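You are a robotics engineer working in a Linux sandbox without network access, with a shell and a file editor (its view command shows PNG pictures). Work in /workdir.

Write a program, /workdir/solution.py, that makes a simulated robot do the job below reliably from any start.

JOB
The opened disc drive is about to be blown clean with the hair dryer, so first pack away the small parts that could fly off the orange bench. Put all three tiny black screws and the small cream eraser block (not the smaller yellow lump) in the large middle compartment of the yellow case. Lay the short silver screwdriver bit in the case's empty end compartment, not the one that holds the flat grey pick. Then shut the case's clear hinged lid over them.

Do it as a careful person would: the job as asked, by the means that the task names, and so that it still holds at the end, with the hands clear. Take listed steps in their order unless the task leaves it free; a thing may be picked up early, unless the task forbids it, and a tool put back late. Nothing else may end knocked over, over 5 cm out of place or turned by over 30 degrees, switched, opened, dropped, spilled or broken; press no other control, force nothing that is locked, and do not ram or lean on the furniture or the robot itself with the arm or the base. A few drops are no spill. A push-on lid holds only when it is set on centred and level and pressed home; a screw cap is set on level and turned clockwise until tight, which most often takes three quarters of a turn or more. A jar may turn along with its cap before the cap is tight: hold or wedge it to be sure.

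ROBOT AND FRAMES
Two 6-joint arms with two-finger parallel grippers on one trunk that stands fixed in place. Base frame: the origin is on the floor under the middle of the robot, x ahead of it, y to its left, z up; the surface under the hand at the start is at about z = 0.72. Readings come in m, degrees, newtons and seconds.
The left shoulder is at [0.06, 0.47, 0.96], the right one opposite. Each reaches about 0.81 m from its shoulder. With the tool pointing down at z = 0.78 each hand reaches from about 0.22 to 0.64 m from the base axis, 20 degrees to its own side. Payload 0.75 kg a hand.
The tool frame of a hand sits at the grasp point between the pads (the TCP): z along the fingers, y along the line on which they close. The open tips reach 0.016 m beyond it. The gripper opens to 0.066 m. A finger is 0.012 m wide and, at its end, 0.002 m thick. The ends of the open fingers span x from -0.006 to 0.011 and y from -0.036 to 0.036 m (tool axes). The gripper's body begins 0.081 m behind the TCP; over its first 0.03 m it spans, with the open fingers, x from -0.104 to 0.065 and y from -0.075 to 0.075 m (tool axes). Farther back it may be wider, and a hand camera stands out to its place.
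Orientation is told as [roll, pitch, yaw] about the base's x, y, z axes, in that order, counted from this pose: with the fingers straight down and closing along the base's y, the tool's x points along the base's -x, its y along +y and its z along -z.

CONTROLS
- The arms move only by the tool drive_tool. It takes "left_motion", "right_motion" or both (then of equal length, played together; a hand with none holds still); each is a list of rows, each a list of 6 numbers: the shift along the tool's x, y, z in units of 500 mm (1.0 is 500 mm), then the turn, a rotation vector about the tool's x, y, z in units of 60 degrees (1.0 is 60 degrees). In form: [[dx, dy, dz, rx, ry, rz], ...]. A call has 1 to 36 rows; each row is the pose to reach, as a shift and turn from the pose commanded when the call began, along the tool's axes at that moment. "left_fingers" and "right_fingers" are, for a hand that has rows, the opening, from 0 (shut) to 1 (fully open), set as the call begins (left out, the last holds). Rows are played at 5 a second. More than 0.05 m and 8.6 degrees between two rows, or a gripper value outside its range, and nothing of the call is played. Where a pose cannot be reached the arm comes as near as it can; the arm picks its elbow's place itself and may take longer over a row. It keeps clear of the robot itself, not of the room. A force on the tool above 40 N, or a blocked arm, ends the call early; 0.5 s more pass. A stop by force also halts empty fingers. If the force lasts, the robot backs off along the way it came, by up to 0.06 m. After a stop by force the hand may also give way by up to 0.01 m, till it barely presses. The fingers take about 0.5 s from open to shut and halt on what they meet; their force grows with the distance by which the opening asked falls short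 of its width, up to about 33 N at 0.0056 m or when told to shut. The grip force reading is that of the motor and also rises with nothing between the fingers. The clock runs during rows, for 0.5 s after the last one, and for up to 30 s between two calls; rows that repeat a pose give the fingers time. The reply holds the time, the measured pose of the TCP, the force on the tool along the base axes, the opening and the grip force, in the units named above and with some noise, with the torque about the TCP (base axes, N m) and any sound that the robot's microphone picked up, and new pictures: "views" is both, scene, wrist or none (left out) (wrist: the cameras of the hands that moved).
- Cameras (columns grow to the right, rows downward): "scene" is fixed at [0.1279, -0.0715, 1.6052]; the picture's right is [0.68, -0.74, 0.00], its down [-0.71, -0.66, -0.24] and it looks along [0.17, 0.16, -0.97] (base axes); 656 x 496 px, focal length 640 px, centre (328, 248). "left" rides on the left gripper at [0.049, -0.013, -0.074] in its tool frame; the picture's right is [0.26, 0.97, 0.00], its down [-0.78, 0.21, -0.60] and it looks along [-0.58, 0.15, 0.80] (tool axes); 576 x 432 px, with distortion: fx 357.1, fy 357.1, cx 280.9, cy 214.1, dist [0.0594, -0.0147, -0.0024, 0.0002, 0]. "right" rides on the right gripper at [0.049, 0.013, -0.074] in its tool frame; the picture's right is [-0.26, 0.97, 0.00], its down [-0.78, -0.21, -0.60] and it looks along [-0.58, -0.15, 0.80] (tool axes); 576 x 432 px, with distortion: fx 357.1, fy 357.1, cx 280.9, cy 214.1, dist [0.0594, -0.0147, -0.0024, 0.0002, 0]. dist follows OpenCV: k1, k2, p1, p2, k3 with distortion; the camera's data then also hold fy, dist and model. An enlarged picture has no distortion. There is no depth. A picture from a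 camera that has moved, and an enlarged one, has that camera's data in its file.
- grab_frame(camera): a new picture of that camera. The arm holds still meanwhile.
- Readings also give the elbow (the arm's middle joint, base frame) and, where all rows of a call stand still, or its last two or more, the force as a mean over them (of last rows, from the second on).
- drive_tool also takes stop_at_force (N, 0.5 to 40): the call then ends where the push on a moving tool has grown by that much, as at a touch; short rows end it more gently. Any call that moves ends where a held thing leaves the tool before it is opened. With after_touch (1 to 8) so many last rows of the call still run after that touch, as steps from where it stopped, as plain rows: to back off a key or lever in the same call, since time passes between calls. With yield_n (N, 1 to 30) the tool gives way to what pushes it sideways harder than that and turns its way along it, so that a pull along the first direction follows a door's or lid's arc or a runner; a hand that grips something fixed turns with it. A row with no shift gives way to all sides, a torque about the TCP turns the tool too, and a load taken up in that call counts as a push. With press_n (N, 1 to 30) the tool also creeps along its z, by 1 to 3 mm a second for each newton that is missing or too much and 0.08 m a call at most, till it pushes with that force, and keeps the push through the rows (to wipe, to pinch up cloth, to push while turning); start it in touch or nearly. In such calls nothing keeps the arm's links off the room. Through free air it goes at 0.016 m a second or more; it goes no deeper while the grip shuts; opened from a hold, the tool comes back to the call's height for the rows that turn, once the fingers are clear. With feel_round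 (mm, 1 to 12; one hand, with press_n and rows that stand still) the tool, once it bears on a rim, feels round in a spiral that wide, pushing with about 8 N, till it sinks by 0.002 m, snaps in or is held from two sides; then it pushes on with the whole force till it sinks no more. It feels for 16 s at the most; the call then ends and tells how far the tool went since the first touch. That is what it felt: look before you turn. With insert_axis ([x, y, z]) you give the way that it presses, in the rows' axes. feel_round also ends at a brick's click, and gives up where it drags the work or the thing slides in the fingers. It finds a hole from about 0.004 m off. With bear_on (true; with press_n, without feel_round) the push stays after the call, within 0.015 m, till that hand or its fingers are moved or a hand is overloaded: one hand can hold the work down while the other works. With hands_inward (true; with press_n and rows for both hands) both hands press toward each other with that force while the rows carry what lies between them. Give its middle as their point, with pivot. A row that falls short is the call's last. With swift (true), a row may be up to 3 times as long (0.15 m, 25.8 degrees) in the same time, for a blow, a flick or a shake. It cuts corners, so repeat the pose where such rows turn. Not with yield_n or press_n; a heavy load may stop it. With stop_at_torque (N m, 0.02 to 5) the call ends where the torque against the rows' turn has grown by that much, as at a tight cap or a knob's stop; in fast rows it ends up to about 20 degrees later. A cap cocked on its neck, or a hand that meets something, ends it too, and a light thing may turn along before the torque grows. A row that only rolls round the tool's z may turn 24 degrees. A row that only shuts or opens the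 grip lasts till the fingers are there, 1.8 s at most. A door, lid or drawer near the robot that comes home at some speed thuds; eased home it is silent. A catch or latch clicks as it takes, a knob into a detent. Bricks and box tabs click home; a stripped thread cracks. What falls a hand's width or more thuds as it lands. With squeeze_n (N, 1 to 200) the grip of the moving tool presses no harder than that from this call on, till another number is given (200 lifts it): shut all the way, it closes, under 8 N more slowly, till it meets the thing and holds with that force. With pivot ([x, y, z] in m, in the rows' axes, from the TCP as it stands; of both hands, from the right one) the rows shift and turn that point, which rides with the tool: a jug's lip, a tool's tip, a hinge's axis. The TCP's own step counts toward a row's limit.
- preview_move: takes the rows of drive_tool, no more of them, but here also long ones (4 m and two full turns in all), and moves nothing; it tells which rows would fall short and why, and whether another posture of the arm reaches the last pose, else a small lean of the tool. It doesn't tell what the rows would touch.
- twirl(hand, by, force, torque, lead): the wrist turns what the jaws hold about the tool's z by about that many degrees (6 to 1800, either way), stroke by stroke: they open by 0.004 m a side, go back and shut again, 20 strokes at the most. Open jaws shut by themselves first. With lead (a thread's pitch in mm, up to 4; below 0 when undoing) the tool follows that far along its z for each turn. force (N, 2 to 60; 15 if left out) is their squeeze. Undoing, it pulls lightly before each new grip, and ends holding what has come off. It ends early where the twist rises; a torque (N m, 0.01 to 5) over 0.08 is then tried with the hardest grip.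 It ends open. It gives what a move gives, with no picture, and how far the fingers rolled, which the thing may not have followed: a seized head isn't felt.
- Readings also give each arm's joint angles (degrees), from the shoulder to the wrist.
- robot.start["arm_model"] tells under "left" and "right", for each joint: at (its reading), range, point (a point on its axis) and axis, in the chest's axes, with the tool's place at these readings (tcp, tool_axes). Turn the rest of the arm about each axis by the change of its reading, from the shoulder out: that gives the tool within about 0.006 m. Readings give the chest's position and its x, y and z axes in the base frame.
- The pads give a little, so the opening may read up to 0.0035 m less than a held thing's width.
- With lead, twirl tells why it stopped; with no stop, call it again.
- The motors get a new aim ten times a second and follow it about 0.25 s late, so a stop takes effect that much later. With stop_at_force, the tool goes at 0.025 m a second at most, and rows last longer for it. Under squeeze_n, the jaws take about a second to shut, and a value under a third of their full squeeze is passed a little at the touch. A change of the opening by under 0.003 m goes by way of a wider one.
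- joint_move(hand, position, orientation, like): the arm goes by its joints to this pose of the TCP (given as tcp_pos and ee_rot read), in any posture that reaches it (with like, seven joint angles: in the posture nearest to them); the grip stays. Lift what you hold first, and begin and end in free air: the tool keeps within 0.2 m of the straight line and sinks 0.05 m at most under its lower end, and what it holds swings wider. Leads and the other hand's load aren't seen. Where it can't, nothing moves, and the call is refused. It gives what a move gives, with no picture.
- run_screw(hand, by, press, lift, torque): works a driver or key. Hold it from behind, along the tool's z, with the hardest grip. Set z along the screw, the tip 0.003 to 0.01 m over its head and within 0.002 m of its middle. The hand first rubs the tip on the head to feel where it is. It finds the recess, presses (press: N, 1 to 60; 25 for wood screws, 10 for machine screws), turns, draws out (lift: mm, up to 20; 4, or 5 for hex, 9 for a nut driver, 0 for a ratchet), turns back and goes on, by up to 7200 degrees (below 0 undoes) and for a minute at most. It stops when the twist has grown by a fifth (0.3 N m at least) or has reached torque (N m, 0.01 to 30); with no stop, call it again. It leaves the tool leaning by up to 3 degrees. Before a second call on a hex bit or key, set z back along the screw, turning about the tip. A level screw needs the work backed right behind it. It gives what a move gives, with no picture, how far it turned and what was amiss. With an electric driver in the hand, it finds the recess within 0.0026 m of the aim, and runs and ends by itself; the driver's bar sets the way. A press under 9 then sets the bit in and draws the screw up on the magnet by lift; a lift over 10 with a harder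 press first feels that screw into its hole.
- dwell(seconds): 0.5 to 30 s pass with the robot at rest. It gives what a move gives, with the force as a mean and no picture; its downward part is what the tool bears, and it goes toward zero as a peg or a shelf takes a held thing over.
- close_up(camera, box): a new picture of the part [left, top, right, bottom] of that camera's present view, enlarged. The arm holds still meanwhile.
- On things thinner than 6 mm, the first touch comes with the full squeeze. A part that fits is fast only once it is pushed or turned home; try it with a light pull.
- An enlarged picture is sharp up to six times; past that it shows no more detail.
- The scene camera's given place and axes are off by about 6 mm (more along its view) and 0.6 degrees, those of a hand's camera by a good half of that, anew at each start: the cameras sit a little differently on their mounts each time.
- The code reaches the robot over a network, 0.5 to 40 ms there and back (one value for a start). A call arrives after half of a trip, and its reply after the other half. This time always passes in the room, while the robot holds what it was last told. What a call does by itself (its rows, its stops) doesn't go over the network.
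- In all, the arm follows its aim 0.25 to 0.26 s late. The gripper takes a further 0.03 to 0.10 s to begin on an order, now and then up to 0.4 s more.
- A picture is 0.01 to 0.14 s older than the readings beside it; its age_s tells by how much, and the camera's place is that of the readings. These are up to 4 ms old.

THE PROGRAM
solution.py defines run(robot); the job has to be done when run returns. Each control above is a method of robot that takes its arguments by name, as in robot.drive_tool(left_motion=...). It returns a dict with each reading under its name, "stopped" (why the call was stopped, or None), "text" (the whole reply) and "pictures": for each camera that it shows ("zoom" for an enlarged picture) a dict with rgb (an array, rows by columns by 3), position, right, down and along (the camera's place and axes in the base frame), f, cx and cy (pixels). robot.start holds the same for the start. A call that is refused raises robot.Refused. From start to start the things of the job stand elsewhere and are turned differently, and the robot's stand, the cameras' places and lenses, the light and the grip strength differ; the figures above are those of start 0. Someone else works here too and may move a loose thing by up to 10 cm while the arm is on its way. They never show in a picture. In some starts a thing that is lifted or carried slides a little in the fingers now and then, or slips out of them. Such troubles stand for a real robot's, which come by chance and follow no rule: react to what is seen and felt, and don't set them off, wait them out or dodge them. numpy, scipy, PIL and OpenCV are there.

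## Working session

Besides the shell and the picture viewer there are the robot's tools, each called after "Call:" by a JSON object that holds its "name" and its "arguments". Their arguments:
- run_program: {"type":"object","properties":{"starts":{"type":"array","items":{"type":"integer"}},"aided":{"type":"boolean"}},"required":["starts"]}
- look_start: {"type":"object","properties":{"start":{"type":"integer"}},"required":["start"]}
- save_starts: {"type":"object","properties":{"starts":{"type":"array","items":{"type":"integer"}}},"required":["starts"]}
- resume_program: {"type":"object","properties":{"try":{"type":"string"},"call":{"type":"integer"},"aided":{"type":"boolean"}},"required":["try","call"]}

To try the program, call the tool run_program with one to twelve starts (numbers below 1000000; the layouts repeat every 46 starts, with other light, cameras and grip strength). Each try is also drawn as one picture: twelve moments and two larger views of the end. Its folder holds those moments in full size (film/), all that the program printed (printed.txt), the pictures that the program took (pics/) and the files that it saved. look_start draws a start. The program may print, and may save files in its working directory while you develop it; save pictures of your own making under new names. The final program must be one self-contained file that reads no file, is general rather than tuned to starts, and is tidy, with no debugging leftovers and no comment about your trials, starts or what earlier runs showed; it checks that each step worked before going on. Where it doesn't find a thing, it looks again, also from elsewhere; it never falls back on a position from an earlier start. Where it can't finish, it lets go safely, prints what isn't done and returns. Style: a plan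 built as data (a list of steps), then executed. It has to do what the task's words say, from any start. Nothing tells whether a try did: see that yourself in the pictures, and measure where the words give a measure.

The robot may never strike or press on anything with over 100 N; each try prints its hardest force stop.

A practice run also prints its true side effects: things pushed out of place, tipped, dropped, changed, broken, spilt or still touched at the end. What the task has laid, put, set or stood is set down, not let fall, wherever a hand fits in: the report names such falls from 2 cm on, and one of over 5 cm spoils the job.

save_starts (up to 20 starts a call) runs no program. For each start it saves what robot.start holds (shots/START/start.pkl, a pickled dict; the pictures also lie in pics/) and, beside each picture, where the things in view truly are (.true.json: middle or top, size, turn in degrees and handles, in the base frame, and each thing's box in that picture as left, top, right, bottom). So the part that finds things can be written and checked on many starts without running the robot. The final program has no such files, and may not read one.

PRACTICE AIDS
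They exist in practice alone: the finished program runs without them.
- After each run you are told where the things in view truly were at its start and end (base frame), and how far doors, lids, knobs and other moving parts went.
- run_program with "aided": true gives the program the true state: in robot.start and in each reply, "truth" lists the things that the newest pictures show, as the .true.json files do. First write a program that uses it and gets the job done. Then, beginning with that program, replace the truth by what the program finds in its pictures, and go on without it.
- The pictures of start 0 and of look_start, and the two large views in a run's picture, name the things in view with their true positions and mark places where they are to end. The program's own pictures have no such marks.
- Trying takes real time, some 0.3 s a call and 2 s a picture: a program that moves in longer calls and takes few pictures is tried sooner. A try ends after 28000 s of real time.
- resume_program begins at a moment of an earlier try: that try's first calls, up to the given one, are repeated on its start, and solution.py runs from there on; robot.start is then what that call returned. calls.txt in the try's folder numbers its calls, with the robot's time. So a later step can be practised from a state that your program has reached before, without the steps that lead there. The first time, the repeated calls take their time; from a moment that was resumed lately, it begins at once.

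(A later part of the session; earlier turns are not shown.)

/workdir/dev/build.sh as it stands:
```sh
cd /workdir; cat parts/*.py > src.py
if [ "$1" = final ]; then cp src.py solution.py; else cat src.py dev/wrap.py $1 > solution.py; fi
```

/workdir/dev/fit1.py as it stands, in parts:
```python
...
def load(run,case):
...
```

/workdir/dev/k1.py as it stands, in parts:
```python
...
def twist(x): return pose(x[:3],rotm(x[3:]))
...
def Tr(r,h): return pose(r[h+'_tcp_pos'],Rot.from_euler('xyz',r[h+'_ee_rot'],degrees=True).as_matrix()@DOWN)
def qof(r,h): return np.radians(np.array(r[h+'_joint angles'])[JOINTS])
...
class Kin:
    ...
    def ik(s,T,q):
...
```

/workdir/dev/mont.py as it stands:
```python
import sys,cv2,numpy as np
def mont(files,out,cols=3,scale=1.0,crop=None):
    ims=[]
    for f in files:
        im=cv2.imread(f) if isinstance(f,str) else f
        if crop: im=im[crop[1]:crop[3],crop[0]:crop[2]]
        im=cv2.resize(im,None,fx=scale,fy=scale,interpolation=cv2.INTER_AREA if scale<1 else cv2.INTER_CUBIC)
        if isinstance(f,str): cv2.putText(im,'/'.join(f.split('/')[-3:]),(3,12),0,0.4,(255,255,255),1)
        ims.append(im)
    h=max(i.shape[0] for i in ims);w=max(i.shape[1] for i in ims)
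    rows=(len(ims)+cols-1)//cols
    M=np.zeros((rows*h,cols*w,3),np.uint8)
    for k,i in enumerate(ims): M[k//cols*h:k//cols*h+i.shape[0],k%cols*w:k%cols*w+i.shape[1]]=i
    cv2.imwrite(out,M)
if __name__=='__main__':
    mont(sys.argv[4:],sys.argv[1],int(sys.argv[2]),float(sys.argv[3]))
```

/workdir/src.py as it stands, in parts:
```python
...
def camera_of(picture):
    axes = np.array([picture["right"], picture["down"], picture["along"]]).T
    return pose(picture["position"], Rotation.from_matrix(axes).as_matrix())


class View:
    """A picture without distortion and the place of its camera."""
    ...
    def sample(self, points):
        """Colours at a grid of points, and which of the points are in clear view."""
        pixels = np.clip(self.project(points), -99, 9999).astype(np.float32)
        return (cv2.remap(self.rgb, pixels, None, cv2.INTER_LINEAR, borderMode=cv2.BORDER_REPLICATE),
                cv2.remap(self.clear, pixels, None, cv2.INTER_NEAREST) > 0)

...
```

View /workdir/start0/pics/000_scene.png

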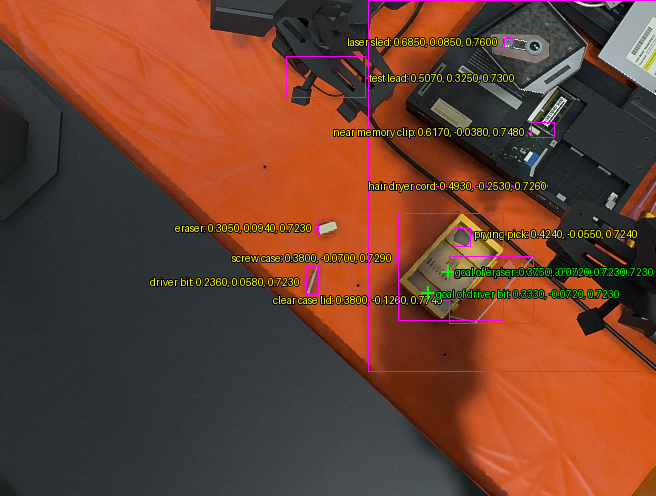

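```bash
cd /workdir && ls runs/006_start0/pics | head -40; ls view; cat dev/ls2.py; python3 dev/ls2.py | head -60; python3 - <<'E'
import pickle
s=pickle.load(open('shots/0/start.pkl','rb'))
print(s.keys()); print(s['arm_model'])
print({k:v for k,v in s['pictures']['left'].items() if k!='rgb'})
E
cat shots/0/pics/000_scene.true.json | head -c 3000
```

```text
000_left.json
000_left.png
000_right.json
000_right.png
000_scene.json
000_scene.png
002_scene.json
002_scene.png
003_zoom.json
003_zoom.png
008_zoom.json
008_zoom.png
013_zoom.json
013_zoom.png
017_zoom.json
017_zoom.png
022_zoom.json
022_zoom.png
027_zoom.json
027_zoom.png
031_zoom.json
031_zoom.png
036_zoom.json
036_zoom.png
041_zoom.json
041_zoom.png
046_zoom.json
046_zoom.png
050_zoom.json
050_zoom.png
055_zoom.json
055_zoom.png
060_zoom.json
060_zoom.png
064_zoom.json
064_zoom.png
069_zoom.json
069_zoom.png
077_zoom.json
077_zoom.png
a.png
b.png
c.png
import json,pickle,sys,glob,os,numpy as np
names=set()
for s in sorted(int(x) for x in os.listdir('shots')):
    t={}
    for c in ['scene','left','right']:
        for x in json.load(open(f'shots/{s}/pics/000_{c}.true.json'))['things']: t[(x['name'],tuple(x.get('centre',x.get('top'))))]=x; names.add(x['name'])
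    g=lambda n:[x for x in t.values() if x['name']==n]
    l=g('clear case lid')[0]
    print(s,'pivot',l['pivot'],l['axis'][:2],l['now'],'er',[x['centre'][:2] for x in g('eraser')],'bit',[x['centre'][:2] for x in g('driver bit')],'scr',[(x['centre'][:2],x['size'],x['tilt']) for x in g('laptop screw')])
print(names)
0 pivot [0.38, -0.111, 0.737] [1.0, 0.0] 110.0 er [[0.305, 0.094]] bit [[0.236, 0.058]] scr []
1 pivot [0.48, -0.111, 0.737] [1.0, 0.0] 110.0 er [[0.549, 0.126]] bit [[0.369, -0.043]] scr [([0.474, -0.009], [0.005, 0.004, 0.007], 0), ([0.43, -0.153], [0.005, 0.004, 0.006], 0)]
2 pivot [0.488, -0.022, 0.737] [0.71, 0.71] 110.0 er [[0.351, 0.151]] bit [[0.374, 0.019]] scr [([0.577, -0.089], [0.005, 0.004, 0.006], 0)]
3 pivot [0.488, 0.049, 0.737] [0.71, 0.71] 110.0 er [[0.298, 0.185]] bit [[0.322, 0.015]] scr [([0.308, 0.031], [0.005, 0.004, 0.007], 0), ([0.484, 0.014], [0.005, 0.004, 0.006], 0)]
4 pivot [0.48, -0.111, 0.737] [1.0, 0.0] 110.0 er [[0.486, 0.129]] bit [[0.383, 0.098]] scr [([0.413, 0.194], [0.005, 0.004, 0.007], 0), ([0.441, -0.003], [0.005, 0.004, 0.007], 0), ([0.377, -0.168], [0.005, 0.004, 0.006], 0)]
5 pivot [0.524, -0.057, 0.737] [0.71, 0.71] 110.0 er [[0.447, 0.091]] bit [[0.339, -0.122]] scr [([0.453, 0.063], [0.005, 0.004, 0.007], 0), ([0.399, 0.065], [0.005, 0.004, 0.007], 0)]
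6 pivot [0.48, -0.111, 0.737] [1.0, 0.0] 110.0 er [[0.51, 0.074]] bit [[0.32, 0.119]] scr [([0.402, 0.103], [0.005, 0.004, 0.007], 0), ([0.423, -0.329], [0.005, 0.004, 0.006], 0)]
7 pivot [0.38, -0.111, 0.737] [1.0, 0.0] 110.0 er [[0.33, 0.111]] bit [[0.28, 0.155]] scr [([0.326, 0.188], [0.005, 0.004, 0.007], 0), ([0.356, -0.004], [0.005, 0.004, 0.007], 0)]
8 pivot [0.48, -0.111, 0.737] [1.0, 0.0] 110.0 er [[0.509, 0.108]] bit [[0.371, -0.003]] scr [([0.391, 0.188], [0.005, 0.004, 0.007], 0), ([0.473, -0.151], [0.005, 0.004, 0.006], 0)]
9 pivot [0.488, -0.022, 0.737] [0.71, 0.71] 110.0 er [[0.401, 0.066]] bit [[0.238, 0.115]] scr []
10 pivot [0.38, -0.111, 0.737] [1.0, 0.0] 110.0 er [[0.33, 0.101]] bit [[0.376, 0.114]] scr [([0.443, -0.294], [0.005, 0.004, 0.006], 0)]
11 pivot [0.48, -0.111, 0.737] [1.0, 0.0] 110.0 er [[0.43, 0.124]] bit [[0.45, 0.079]] scr [([0.54, -0.268], [0.005, 0.004, 0.006], 0)]
12 pivot [0.48, -0.111, 0.737] [1.0, 0.0] 110.0 er [[0.508, 0.038]] bit [[0.426, -0.01]] scr [([0.428, -0.165], [0.005, 0.004, 0.006], 0)]
13 pivot [0.38, -0.111, 0.737] [1.0, 0.0] 110.0 er [[0.383, 0.098]] bit [[0.432, 0.044]] scr [([0.421, -0.276], [0.005, 0.004, 0.006], 0)]
14 pivot [0.488, -0.022, 0.737] [0.71, 0.71] 110.0 er [[0.333, 0.132]] bit [[0.251, 0.081]] scr [([0.421, 0.078], [0.005, 0.004, 0.007], 0)]
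15 pivot [0.524, 0.014, 0.737] [0.71, 0.71] 110.0 er [[0.385, 0.2]] bit [[0.448, 0.156]] scr []
16 pivot [0.524, -0.057, 0.737] [0.71, 0.71] 110.0 er [[0.363, 0.14]] bit [[0.293, 0.023]] scr [([0.429, 0.122], [0.005, 0.004, 0.007], 0), ([0.441, -0.098], [0.005, 0.004, 0.006], 0)]
17 pivot [0.524, -0.057, 0.737] [0.71, 0.71] 110.0 er [[0.422, 0.05]] bit [[0.366, -0.101]] scr []
18 pivot [0.38, -0.111, 0.737] [1.0, 0.0] 110.0 er [[0.343, 0.014]] bit [[0.407, 0.002]] scr [([0.436, 0.168], [0.005, 0.004, 0.007], 0), ([0.446, -0.194], [0.005, 0.004, 0.006], 0)]
19 pivot [0.524, -0.057, 0.737] [0.71, 0.71] 110.0 er [[0.409, 0.031]] bit [[0.273, -0.045]] scr [([0.448, 0.101], [0.005, 0.004, 0.007], 0)]
20 pivot [0.488, -0.022, 0.737] [0.71, 0.71] 110.0 er [[0.39, 0.117]] bit [[0.301, 0.12]] scr [([0.614, -0.121], [0.005, 0.004, 0.006], 0)]
21 pivot [0.488, -0.022, 0.737] [0.71, 0.71] 110.0 er [[0.305, 0.161]] bit [[0.284, -0.056]] scr [([0.428, -0.209], [0.005, 0.004, 0.006], 0)]
22 pivot [0.488, -0.022, 0.737] [0.71, 0.71] 110.0 er [[0.373, -0.054]] bit [[0.246, 0.033]] scr [([0.399, 0.057], [0.005, 0.004, 0.007], 0), ([0.448, -0.181], [0.005, 0.004, 0.006], 0)]
23 pivot [0.38, -0.111, 0.737] [1.0, 0.0] 110.0 er [[0.419, 0.054]] bit [[0.297, 0.079]] scr [([0.437, -0.219], [0.005, 0.004, 0.006], 0)]
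24 pivot [0.43, -0.161, 0.737] [1.0, 0.0] 110.0 er [[0.484, -0.029]] bit [[0.412, 0.088]] scr [([0.481, 0.079], [0.005, 0.004, 0.007], 0)]
25 pivot [0.488, -0.022, 0.737] [0.71, 0.71] 110.0 er [[0.367, 0.139]] bit [[0.367, -0.08]] scr []
26 pivot [0.48, -0.111, 0.737] [1.0, 0.0] 110.0 er [[0.499, 0.005]] bit [[0.322, -0.04]] scr [([0.329, 0.107], [0.005, 0.004, 0.007], 0)]
27 pivot [0.453, 0.014, 0.737] [0.71, 0.71] 110.0 er [[0.352, 0.177]] bit [[0.339, -0.054]] scr [([0.378, 0.147], [0.005, 0.004, 0.007], 0), ([0.363, -0.117], [0.005, 0.004, 0.006], 0)]
28 pivot [0.38, -0.111, 0.737] [1.0, 0.0] 110.0 er [[0.444, 0.156]] bit [[0.232, 0.074]] scr [([0.303, 0.203], [0.005, 0.004, 0.007], 0), ([0.334, 0.177], [0.005, 0.004, 0.007], 0)]
29 pivot [0.524, -0.057, 0.737] [0.71, 0.71] 110.0 er [[0.394, 0.141]] bit [[0.36, 0.019]] scr []
30 pivot [0.48, -0.111, 0.737] [1.0, 0.0] 110.0 er [[0.425, 0.05]] bit [[0.373, -0.062]] scr [([0.407, 0.122], [0.005, 0.004, 0.007], 0)]
31 pivot [0.488, -0.021, 0.737] [0.71, 0.71] 110.0 er [[0.426, 0.104]] bit [[0.346, 0.13]] scr [([0.431, -0.115], [0.005, 0.004, 0.006], 0)]
32 pivot [0.38, -0.111, 0.737] [1.0, 0.0] 110.0 er [[0.349, 0.143]] bit [[0.421, 0.054]] scr [([0.414, 0.153], [0.005, 0.004, 0.007], 0), ([0.441, -0.315], [0.005, 0.004, 0.006], 0)]
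33 pivot [0.524, -0.057, 0.737] [0.71, 0.71] 110.0 er [[0.435, 0.069]] bit [[0.352, 0.066]] scr [([0.476, -0.213], [0.005, 0.004, 0.006], 0)]
34 pivot [0.488, -0.021, 0.737] [0.71, 0.71] 110.0 er [[0.351, 0.202]] bit [[0.266, 0.061]] scr [([0.494, -0.115], [0.005, 0.004, 0.006], 0)]
35 pivot [0.48, -0.111, 0.737] [1.0, 0.0] 110.0 er [[0.418, 0.103]] bit [[0.363, -0.089]] scr [([0.437, 0.055], [0.005, 0.004, 0.007], 0), ([0.427, -0.203], [0.005, 0.004, 0.006], 0)]
36 pivot [0.488, -0.022, 0.737] [0.71, 0.71] 110.0 er [[0.349, 0.12]] bit [[0.385, -0.09]] scr []
37 pivot [0.48, -0.111, 0.737] [1.0, 0.0] 110.0 er [[0.435, 0.051]] bit [[0.343, 0.081]] scr [([0.5, -0.314], [0.005, 0.004, 0.006], 0)]
38 pivot [0.48, -0.111, 0.737] [1.0, 0.0] 110.0 er [[0.531, 0.035]] bit [[0.441, 0.05]] scr [([0.537, 0.127], [0.005, 0.004, 0.007], 0), ([0.373, 0.181], [0.005, 0.004, 0.007], 0)]
39 pivot [0.524, -0.057, 0.737] [0.71, 0.71] 110.0 er [[0.332, 0.103]] bit [[0.338, -0.061]] scr [([0.399, 0.147], [0.005, 0.004, 0.007], 0)]
40 pivot [0.48, -0.111, 0.737] [1.0, 0.0] 110.0 er [[0.539, 0.076]] bit [[0.35, -0.105]] scr [([0.379, 0.059], [0.005, 0.004, 0.007], 0), ([0.305, 0.143], [0.005, 0.004, 0.007], 0), ([0.53, -0.236], [0.005, 0.004, 0.006], 0)]
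41 pivot [0.559, -0.021, 0.737] [0.71, 0.71] 110.0 er [[0.387, 0.055]] bit [[0.266, 0.024]] scr [([0.493, -0.17], [0.005, 0.004, 0.006], 0)]
42 pivot [0.488, 0.049, 0.737] [0.71, 0.71] 110.0 er [[0.341, 0.24]] bit [[0.385, 0.224]] scr [([0.355, 0.126], [0.005, 0.004, 0.007], 0), ([0.443, -0.059], [0.005, 0.004, 0.006], 0)]
43 pivot [0.48, -0.111, 0.737] [1.0, 0.0] 110.0 er [[0.52, 0.056]] bit [[0.336, 0.149]] scr [([0.359, 0.104], [0.005, 0.004, 0.007], 0), ([0.412, -0.009], [0.005, 0.004, 0.007], 0), ([0.466, -0.26], [0.005, 0.004, 0.006], 0)]
44 pivot [0.48, -0.111, 0.737] [1.0, 0.0] 110.0 er [[0.397, 0.072]] bit [[0.339, -0.093]] scr []
45 pivot [0.48, -0.111, 0.737] [1.0, 0.0] 110.0 er [[0.528, 0.006]] bit [[0.328, 0.097]] scr [([0.424, 0.213], [0.005, 0.004, 0.007], 0)]
46 pivot [0.38, -0.111, 0.737] [1.0, 0.0] 110.0 er [[0.305, 0.094]] bit [[0.236, 0.058]] scr []
47 pivot [0.48, -0.111, 0.737] [1.0, 0.0] 110.0 er [[0.549, 0.126]] bit [[0.369, -0.043]] scr [([0.474, -0.009], [0.005, 0.004, 0.007], 0)]
48 pivot [0.488, -0.022, 0.737] [0.71, 0.71] 110.0 er [[0.351, 0.151]] bit [[0.374, 0.019]] scr [([0.33, 0.134], [0.005, 0.004, 0.007], 0), ([0.577, -0.089], [0.005, 0.004, 0.006], 0)]
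49 pivot [0.488, 0.049, 0.737] [0.71, 0.71] 110.0 er [[0.298, 0.185]] bit [[0.322, 0.015]] scr [([0.373, 0.136], [0.005, 0.004, 0.007], 0), ([0.308, 0.031], [0.005, 0.004, 0.007], 0), ([0.484, 0.014], [0.005, 0.004, 0.006], 0)]
50 pivot [0.48, -0.111, 0.737] [1.0, 0.0] 110.0 er [[0.486, 0.129]] bit [[0.383, 0.098]] scr [([0.413, 0.194], [0.005, 0.004, 0.007], 0), ([0.441, -0.003], [0.005, 0.004, 0.007], 0), ([0.377, -0.168], [0.005, 0.004, 0.006], 0)]
51 pivot [0.524, -0.057, 0.737] [0.71, 0.71] 110.0 er [[0.447, 0.091]] bit [[0.339, -0.122]] scr [([0.453, 0.063], [0.005, 0.004, 0.007], 0), ([0.399, 0.065], [0.005, 0.004, 0.007], 0)]
{'opened laptop', 'zero knob', 'multimeter', 'clear case lid', 'screw case', 'driver bit', 'drive spindle', 'hair dryer cord', 'flat screwdriver', 'disc drive', 'solder coil', 'test lead', 'disc tray', 'network plug', 'silver laptop lid', 'mains tester', 'rosin lump', 'laptop screw', 'tweezer arm', 'red meter plug', 'near memory clip', 'laser sled', 'tweezers', 'black meter plug', 'black laptop lid', 'screw case near well', 'memory module', 'silver laptop', 'range dial', 'prying pick', 'eraser', 'screw case middle well', 'far memory clip'}
dict_keys(['stopped', 'text', 'clock', 'left_tcp_pos', 'left_ee_rot', 'left_force', 'left_ft_torque', 'left_finger_gap', 'left_finger_force', 'left_joint angles', 'left_elbow', 'right_tcp_pos', 'right_ee_rot', 'right_force', 'right_ft_torque', 'right_finger_gap', 'right_finger_force', 'right_joint angles', 'right_elbow', 'chest position', 'chest axes', 'pictures', 'arm_model'])
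{'left': {'at': [42.98, 19.54, 0.0, 87.9, -0.03, 73.35, 42.87], 'range': [[-175.0, 175.0], [-104.0, 70.0], [0.0, 0.0], [2.0, 178.0], [-175.0, 175.0], [-105.0, 126.0], [-175.0, 175.0]], 'point': [[0.06, 0.47, -0.048], [0.06, 0.47, 0.0], [0.06, 0.47, 0.0], [0.1744, 0.3633, 0.2628], [0.314, 0.2333, 0.2029], [0.3838, 0.1682, 0.1729], [0.3828, 0.1692, 0.0682]], 'axis': [[0.0, 0.0, -1.0], [0.6818, 0.7316, 0.0], [0.0, 0.0, 0.0], [0.6818, 0.7316, 0.0], [-0.698, 0.6504, 0.2996], [0.6819, 0.7315, 0.0004], [0.0098, -0.0097, 0.9999]], 'slides': [False, False, False, False, False, False, False], 'tcp': [0.382, 0.1702, -0.0268], 'tool_axes': [[-1.0, 0.0011, 0.009], [0.0012, 1.0, 0.0097], [-0.009, 0.0097, -0.9999]]}, 'right': {'at': [41.7, 12.13, 0.0, 83.59, 0.05, 84.94, 41.95], 'range': [[-175.0, 175.0], [-104.0, 70.0], [0.0, 0.0], [2.0, 178.0], [-175.0, 175.0], [-105.0, 126.0], [-175.0, 175.0]], 'point': [[0.06, -0.47, -0.0481], [0.06, -0.47, 0.0], [0.06, -0.47, 0.0], [0.1505, -0.3893, 0.2808], [0.2991, -0.257, 0.2609], [0.3734, -0.1908, 0.2509], [0.3725, -0.1915, 0.1461]], 'axis': [[0.0, 0.0, 1.0], [-0.6652, 0.7467, 0.0], [0.0, 0.0, 0.0], [-0.6652, 0.7467, 0.0], [0.7429, 0.6619, -0.0997], [-0.6651, 0.7467, 0.0009], [-0.0091, -0.007, -0.9999]], 'slides': [False, False, False, False, False, False, False], 'tcp': [0.3717, -0.1922, 0.0512], 'tool_axes': [[-1.0, 0.0053, 0.0083], [0.0053, 1.0, -0.007], [-0.0083, -0.007, -0.9999]]}}
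{'position': array([0.3339, 0.1568, 1.0072]), 'right': array([-0.255 ,  0.9669,  0.012 ]), 'down': array([0.7814, 0.1988, 0.5916]), 'along': array([ 0.5696,  0.1602, -0.8062]), 'f': 357.1, 'cx': 280.9, 'cy': 214.1, 'fy': 357.1, 'dist': array([ 0.0594, -0.0147, -0.0024,  0.0002,  0.    ]), 'model': 'radial', 'age_s': 0.047}
{"time_s": 0.0, "things": [{"name": "screw case middle well", "top": [0.375, -0.072, 0.723], "size": [0.064, 0.056], "yaw": -90.0}, {"name": "eraser", "centre": [0.305, 0.094, 0.723], "size": [0.026, 0.012, 0.007], "yaw": 152.0, "tilt": 0, "foot_top_z": [0.72, 0.727], "box": [318, 221, 337, 235]}, {"name": "driver bit", "centre": [0.236, 0.058, 0.723], "size": [0.04, 0.007, 0.007], "yaw": 25.0, "tilt": 0, "foot_top_z": [0.72, 0.727], "box": [306, 266, 318, 294]}, {"name": "screw case near well", "top": [0.333, -0.072, 0.723], "size": [0.064, 0.02], "yaw": -90.0}, {"name": "clear case lid", "centre": [0.38, -0.126, 0.774], "moves": "turns", "axis": [1.0, 0.0, 0.0], "pivot": [0.38, -0.111, 0.737], "now": 110.0, "shut_open": [0.0, 180.0], "box": [449, 256, 533, 323]}, {"name": "red meter plug", "centre": [0.551, 0.316, 0.758], "size": [0.007, 0.007, 0.012], "yaw": -102.0, "tilt": 0, "foot_top_z": [0.752, 0.764]}, {"name": "test lead", "centre": [0.507, 0.325, 0.73], "corners": [[0.605, 0.428, 0.735], [0.55, 0.433, 0.745], [0.459, 0.233, 0.721], [0.534, 0.232, 0.721]], "top_z": 0.759, "box": [286, 56, 365, 97]}, {"name": "prying pick", "centre": [0.424, -0.055, 0.724], "size": [0.025, 0.022, 0.001], "yaw": -90.0, "tilt": 0, "foot_top_z": [0.723, 0.724], "box": [453, 228, 470, 246]}, {"name": "screw case", "centre": [0.38, -0.07, 0.729], "size": [0.078, 0.134, 0.018], "yaw": -90.0, "tilt": 0, "foot_top_z": [0.72, 0.738], "box": [398, 213, 503, 320]}, {"name":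 "zero knob", "centre": [0.604, 0.308, 0.755], "moves": "turns", "axis": [0.0, 0.0, -1.0], "pivot": [0.604, 0.308, 0.754], "now": -0.0, "shut_open": [-90.0, 90.0]}, {"name": "hair dryer cord", "centre": [0.493, -0.253, 0.726], "corners": [[0.697, 0.239, 0.724], [0.494, 0.194, 0.723], [0.535, -0.867, 0.772], [0.535, -0.867, 0.772]], "top_z": 0.772, "box": [368, 0, 656, 371]}, {"name": "range dial", "centre": [0.587, 0.352, 0.756], "moves": "turns", "axis": [0.0, 0.0, -1.0], "pivot": [0.587, 0.352, 0.754], "now": -0.0, "shut_open": [0.0, 330.0]}, {"name": "test lead", "centre": [0.607, 0.364, 0.748], "corners": [[0.702, 0.451, 0.747], [0.688, 0.463, 0.746], [0.528, 0.325, 0.727], [0.571, 0.283, 0.732]], "top_z": 0.766}, {"name": "multimeter", "centre": [0.623, 0.343, 0.737], "size": [0.1, 0.148, 0.035], "yaw": -102.0, "tilt": 0, "foot_top_z": [0.72, 0.755]}, {"name": "laser sled", "centre": [0.685, 0.085, 0.76], "moves": "slides", "axis": [0.53, -0.85, 0.0], "now": 0.0, "shut_open": [0.0, 0.016], "box": [504, 38, 513, 47]}, {"name": "near memory clip", "centre": [0.617, -0.038, 0.748], "moves": "turns", "axis": [0.0, 0.0, -1.0], "pivot": [0.615, -0.017, 0.747], "now": 0.0, "shut_open": [0.0, 4.0], "box": [531, 122, 554, 137]}]}
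```

```bash
cd /workdir && python3 dev/mont.py view/a.png 3 0.8 runs/006_start0/pics/003_zoom.png runs/006_start0/pics/008_zoom.png runs/006_start0/pics/022_zoom.png runs/006_start0/pics/077_zoom.png runs/006_start0/pics/000_left.png runs/006_start2/pics/002_scene.png; python3 - <<'E'
import pickle
L=pickle.load(open('/workdir/runs/006_start0/log.pkl','rb'))
for n,k,r in L[:10]:
    print(n,{a:(b if not isinstance(b,list) else len(b)) for a,b in k.items()},r.get('clock'),list(r.keys())[:4],{c:p['rgb'].shape for c,p in r['pictures'].items()})
print(L[1][2]['text']); print(L[2][2]['text']); print(L[3][2]['text'])
E
```

```text
start {} 0.0 ['stopped', 'text', 'clock', 'left_tcp_pos'] {'scene': (496, 656, 3), 'right': (432, 576, 3), 'left': (432, 576, 3)}
drive_tool {'left_motion': 11} 2.8 ['stopped', 'text', 'clock', 'left_tcp_pos'] {}
drive_tool {'right_motion': 10, 'views': 'scene'} 5.3 ['stopped', 'text', 'clock', 'left_tcp_pos'] {'scene': (496, 656, 3)}
close_up {'camera': 'scene', 'box': 4} None ['stopped', 'text', '4.10 times; it has an f, cx and cy of its own', 'truth'] {'zoom': (496, 656, 3)}
drive_tool {'left_motion': 2} 6.7 ['stopped', 'text', 'clock', 'left_tcp_pos'] {}
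drive_tool {'left_motion': 23} 11.9 ['stopped', 'text', 'clock', 'left_tcp_pos'] {}
drive_tool {'left_motion': 5} 13.4 ['stopped', 'text', 'clock', 'left_tcp_pos'] {}
close_up {'camera': 'left', 'box': 4} None ['stopped', 'text', '1.52 times; it has an f, cx and cy of its own', 'truth'] {'zoom': (435, 576, 3)}
drive_tool {'left_motion': 3} 14.6 ['stopped', 'text', 'clock', 'left_tcp_pos'] {}
drive_tool {'left_motion': 2} 15.5 ['stopped', 'text', 'clock', 'left_tcp_pos'] {}
clock: 2.8
left_tcp_pos: [0.3309, 0.4985, 0.947]
left_ee_rot: [-0.9, 0.8, -0.2]
left_force: [12.6, 0.4, 0.9]
left_ft_torque: [0.06, 0.3, -0.01]
left_finger_gap: 0.0659
left_finger_force: 0.2
left_joint angles: [-6.6, -11.1, 0.0, 124.5, 0.9, 67.6, -7.1]
left_elbow: [0.0611, 0.4699, 1.266]
right_tcp_pos: [0.3716, -0.1922, 1.0113]
right_ee_rot: [-0.4, 0.5, -0.3]
right_force: [-4.2, -3.9, -2.8]
right_ft_torque: [0.18, -0.26, 0.02]
right_finger_gap: 0.0659
right_finger_force: 0.0
right_joint angles: [41.7, 12.1, 0.0, 83.5, 0.1, 85.0, 42.0]
right_elbow: [0.1509, -0.389, 1.2412]
left joints allow a turn about the tool's z of: [160.0, -180.0]
chest position: [0.0, 0.0001, 0.9599]
chest axes: [[1.0, 0.0, 0.0], [0.0, 1.0, 0.0], [0.0, 0.0, 1.0]]
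clock: 5.3
left_tcp_pos: [0.3299, 0.4992, 0.9464]
left_ee_rot: [-0.9, 0.8, -0.1]
left_force: [11.4, 1.1, 1.3]
left_ft_torque: [0.09, 0.29, 0.01]
left_finger_gap: 0.0659
left_finger_force: 0.2
left_joint angles: [-6.8, -11.3, 0.0, 124.8, 0.9, 67.5, -7.3]
left_elbow: [0.0599, 0.4701, 1.2659]
right_tcp_pos: [0.3308, -0.4996, 0.9461]
right_ee_rot: [0.7, 0.9, 0.0]
right_force: [12.3, -1.4, 0.8]
right_ft_torque: [0.0, 0.35, -0.01]
right_finger_gap: 0.0659
right_finger_force: 0.1
right_joint angles: [-6.7, -11.1, 0.0, 124.7, 0.6, 67.4, -6.9]
right_elbow: [0.061, -0.4698, 1.266]
right joints allow a turn about the tool's z of: [180.0, -160.0]
chest position: [0.0, 0.0001, 0.9599]
chest axes: [[1.0, 0.0, 0.0], [0.0, 1.0, 0.0], [0.0, 0.0, 1.0]]
4.10 times; it has an f, cx and cy of its own
```

View /workdir/view/a.png

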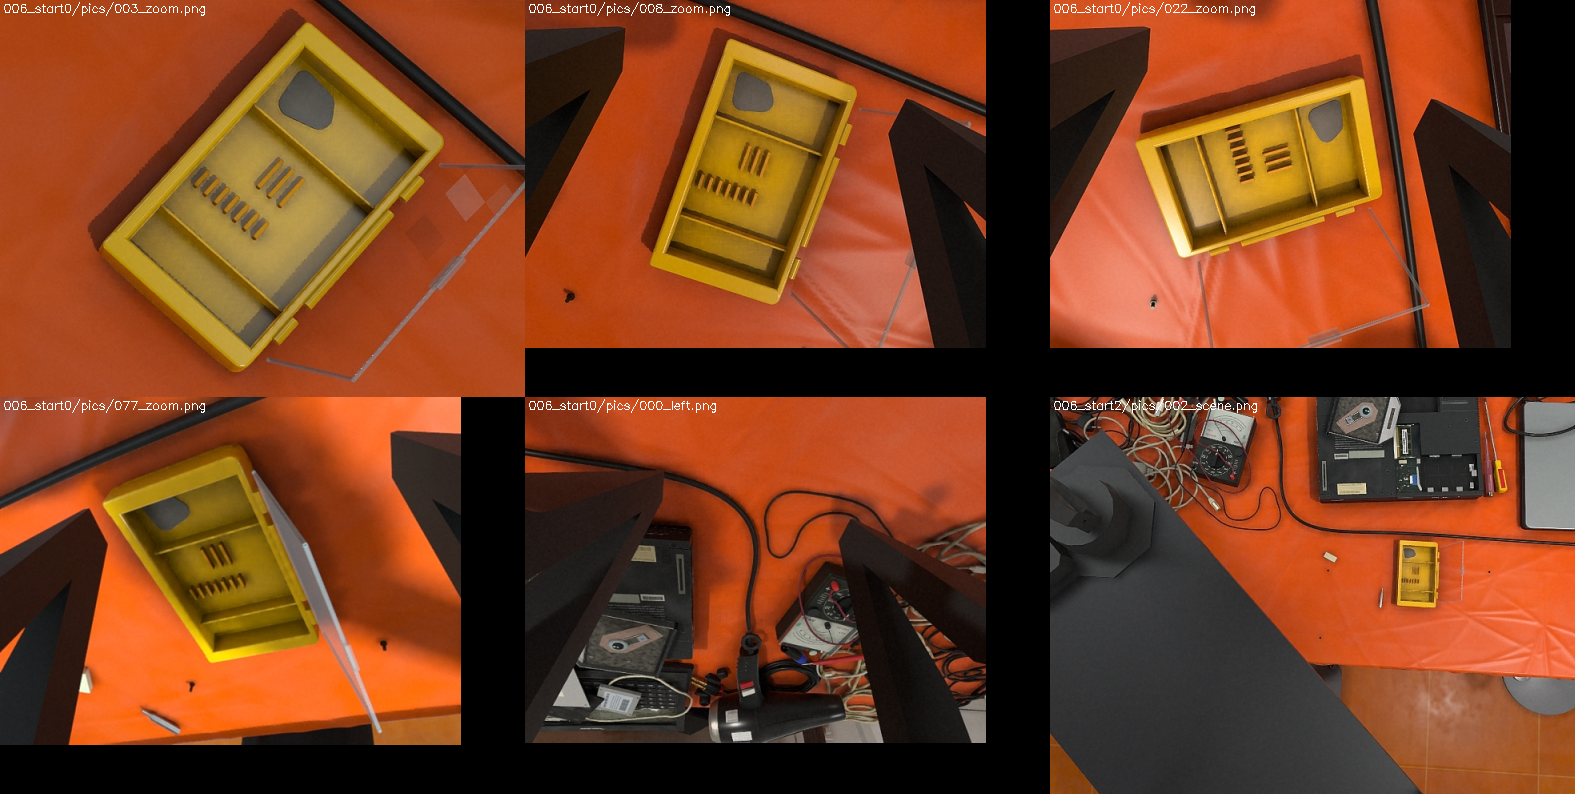

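```bash
cd /workdir && bash dev/build.sh final >/dev/null; python3 - <<'E'
import sys,pickle; sys.path[:0]=['.','dev']
from src import *
np.set_printoptions(precision=3,suppress=True,linewidth=200)
rows=[]
for s in range(0,52):
    st=pickle.load(open(f'shots/{s}/start.pkl','rb'));p=st['pictures']['scene'];v=View(p,camera_of(p))
    xs=np.arange(0.1,0.32,0.001);e=[]
    for y in np.arange(0.0,0.3,0.02):
        rgb,c=v.sample(np.stack([xs,np.full_like(xs,y),np.full_like(xs,0.72)],-1)[None])
        red=(rgb[0,:,0]-rgb[0,:,1])/(rgb[0,:,0]+rgb[0,:,1]+50)
        k=np.flatnonzero(red>0.12)
        if len(k) and k[0]>3 and c[0,k[0]-3]: e.append(xs[k[0]])
    if len(e)>4:
        rows.append([p['position'][0],p['position'][2],np.median(e)]);print(s,p['position'],np.median(e),np.std(e).round(4),round(p['f']))
rows=np.array(rows)
f=lambda x:rows[:,0]+(x[0]-rows[:,0])*(rows[:,1]-0.72)/(rows[:,1]-x[1])-rows[:,2]
r=least_squares(f,[0.2,0.8],loss='soft_l1',f_scale=0.005);print(r.x,f(r.x))
E
```

```text
0 [ 0.128 -0.071  1.605] 0.18700000000000008 0.0005 640
1 [ 0.482 -0.136  1.606] 0.15100000000000005 0.0578 636
2 [0.201 0.047 1.669] 0.16500000000000006 0.0005 584
3 [0.167 0.214 1.602] 0.18200000000000008 0.0071 681
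4 [0.116 0.18  1.537] 0.1910000000000001 0.0006 569
5 [ 0.315 -0.137  1.575] 0.16800000000000007 0.0007 681
6 [ 0.528 -0.098  1.618] 0.12800000000000003 0.0484 672
7 [ 0.23  -0.211  1.576] 0.15900000000000006 0.0006 681
8 [ 0.635 -0.078  1.569] 0.12300000000000003 0.0166 681
9 [0.198 0.151 1.619] 0.17800000000000007 0.0045 681
10 [ 0.223 -0.018  1.657] 0.16400000000000006 0.0004 681
11 [ 0.598 -0.164  1.611] 0.15900000000000006 0.0481 500
12 [ 0.536 -0.067  1.613] 0.2200000000000001 0.0565 569
13 [ 0.148 -0.09   1.657] 0.19000000000000009 0.0005 681
14 [ 0.629 -0.244  1.949] 0.15000000000000005 0.0024 681
15 [0.138 0.053 1.627] 0.18100000000000008 0.0018 627
16 [-0.042 -0.201  1.898] 0.19000000000000009 0.001 681
17 [ 0.422 -0.038  1.677] 0.14500000000000005 0.0006 463
18 [ 0.109 -0.08   1.637] 0.18200000000000008 0.0005 612
19 [ 0.141 -0.046  1.647] 0.17200000000000007 0.0007 562
20 [ 0.19  -0.039  1.648] 0.18900000000000008 0.0034 641
22 [0.131 0.156 1.579] 0.18900000000000008 0.0004 681
23 [-0.044  0.082  1.611] 0.2030000000000001 0.001 612
24 [ 0.101 -0.287  1.569] 0.18500000000000008 0.0005 668
25 [0.225 0.152 1.598] 0.18800000000000008 0.0014 681
26 [0.64  0.003 1.931] 0.12500000000000003 0.0487 681
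27 [0.001 0.12  1.557] 0.2090000000000001 0.0004 542
28 [ 0.138 -0.178  1.608] 0.17800000000000007 0.0 617
29 [ 0.398 -0.134  1.704] 0.14900000000000005 0.001 449
30 [ 0.076 -0.088  1.563] 0.19000000000000009 0.0008 681
31 [ 0.165 -0.024  1.609] 0.18300000000000008 0.0016 549
32 [ 0.289 -0.125  1.676] 0.15800000000000006 0.0006 603
33 [ 0.48  -0.235  1.573] 0.13700000000000004 0.0005 622
34 [ 0.116 -0.016  1.604] 0.18100000000000008 0.0007 587
35 [-0.009 -0.013  1.574] 0.2030000000000001 0.0008 681
36 [0.144 0.166 1.633] 0.17600000000000007 0.0007 681
37 [ 0.281 -0.124  1.658] 0.16900000000000007 0.0203 681
38 [ 0.224 -0.111  1.615] 0.17400000000000007 0.0182 681
39 [ 0.209 -0.207  1.662] 0.16200000000000006 0.0009 651
40 [ 0.72  -0.186  1.925] 0.2080000000000001 0.0511 681
41 [0.132 0.024 1.576] 0.18900000000000008 0.0014 529
42 [0.494 0.044 1.557] 0.14000000000000004 0.0006 609
43 [ 0.452 -0.027  1.611] 0.15400000000000005 0.0628 647
44 [0.255 0.045 1.635] 0.17300000000000007 0.0009 459
45 [0.241 0.119 2.046] 0.17000000000000007 0.0103 681
46 [0.013 0.183 1.573] 0.2060000000000001 0.0 557
47 [ 0.307 -0.077  1.621] 0.16200000000000006 0.0363 654
48 [ 0.098 -0.097  1.636] 0.16600000000000006 0.0011 666
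49 [0.211 0.068 1.604] 0.17200000000000007 0.0134 491
50 [ 0.472 -0.166  1.566] 0.15500000000000005 0.0515 604
51 [ 0.412 -0.186  1.562] 0.13700000000000004 0.0007 681
[0.178 0.807] [-0.004 -0.006  0.011 -0.003 -0.006 -0.006  0.012  0.013  0.003 -0.002  0.009 -0.027 -0.081 -0.009 -0.007  0.001  0.006  0.008  0.003  0.01  -0.012 -0.006 -0.001  0.002 -0.015  0.017 -0.01   0.004
  0.008 -0.    -0.004  0.009  0.007  0.004 -0.004  0.006 -0.002 -0.001  0.013 -0.072 -0.006  0.001 -0.006 -0.003  0.004 -0.009  0.002  0.02   0.002 -0.011  0.014]
```

```bash
cd /workdir; python3 - <<'E'
import sys,pickle; sys.path[:0]=['.','dev']
import numpy as np,k1
np.set_printoptions(precision=2,suppress=True,linewidth=200)
L=pickle.load(open('runs/007_start2/log.pkl','rb'))
h='left';k=k1.Kin(L[0][2],h);cmd=k1.Tr(L[0][2],h)
for n,kw,r in L[1:26]:
    if n!='drive_tool': continue
    if h+'_motion' in kw:
        x=np.array(kw[h+'_motion'][-1]);cmd=cmd@k1.twist(np.r_[x[:3]*.5,np.radians(x[3:]*60)])
    q=k.ik(k1.Tr(r,h),k1.qof(r,h));qc=k.ik(cmd,q)
    print(r['clock'],np.array(r[h+'_tcp_pos'])*1000,np.degrees(qc-q),kw.get(h+'_fingers'),r[h+'_finger_gap'],r[h+'_finger_force'],r[h+'_force'])
E
```

```text
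2.0 [275.9 115.5 788.3] [ 0.32  0.61  1.    0.74 -1.   -0.26] None 0.066 0.1 [2.0, -2.8, 4.8]
3.5 [275.2 115.9 787.2] [ 0.22  0.58  0.76  0.87 -0.68 -0.46] None 0.066 0.0 [3.0, -2.0, 5.8]
5.0 [274.9 116.3 786.8] [ 0.19  0.56  0.7   0.95 -0.69 -0.55] 1 0.066 0.0 [2.0, -2.3, 4.8]
6.7 [274.3 115.6 785.8] [ 0.21  0.52  0.5   0.55 -0.15 -0.26] 0.6 0.0399 0.0 [1.2, -3.5, 5.1]
8.4 [274.4 115.9 785.3] [ 0.17  0.47  0.47  0.75 -0.11 -0.43] 0.3 0.0201 0.1 [2.9, -2.8, 3.3]
10.1 [274.8 116.4 785. ] [ 0.22  0.48  0.36  0.88  0.04 -0.48] 0.08 0.006 0.0 [2.1, -3.0, 4.0]
11.9 [274.  117.5 784.8] [ 0.18  0.43  0.41  0.91 -0.41 -0.54] 0 0.0 17.9 [-2.4, 4.2, 2.4]
13.4 [273.9 117.5 784.7] [ 0.21  0.4   0.44  0.78 -0.46 -0.42] None 0.0 18.2 [-2.8, 4.8, 3.1]
15.1 [273.9 117.6 784.5] [ 0.22  0.39  0.42  0.79 -0.42 -0.42] None 0.0 18.0 [-1.4, 3.7, 2.6]
16.8 [273.8 117.7 784.4] [ 0.21  0.39  0.38  0.79 -0.39 -0.43] None 0.0 18.3 [-2.5, 4.5, 2.9]
18.6 [273.8 117.7 784.4] [ 0.19  0.35  0.46  0.86 -0.51 -0.5 ] None 0.0 17.8 [-1.7, 4.5, 2.3]
20.3 [273.7 117.8 784.3] [ 0.18  0.36  0.42  0.86 -0.48 -0.51] None 0.0 18.3 [-1.8, 3.3, 2.1]
21.6 [358.4  99.6 863.4] [-0.31  0.89 -0.89  0.73  0.46 -0.52] 0.35 0.0231 0.0 [-11.7, 14.5, 0.4]
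24.9 [359.7  98.6 864.4] [-0.27  0.69 -0.34  0.72  0.11 -0.46] None 0.0231 0.1 [-9.4, 11.2, 0.0]
27.7 [360.   98.3 864.5] [-0.23  0.67 -0.28  0.65  0.15 -0.5 ] None 0.0231 0.1 [-7.4, 9.0, 1.0]
```

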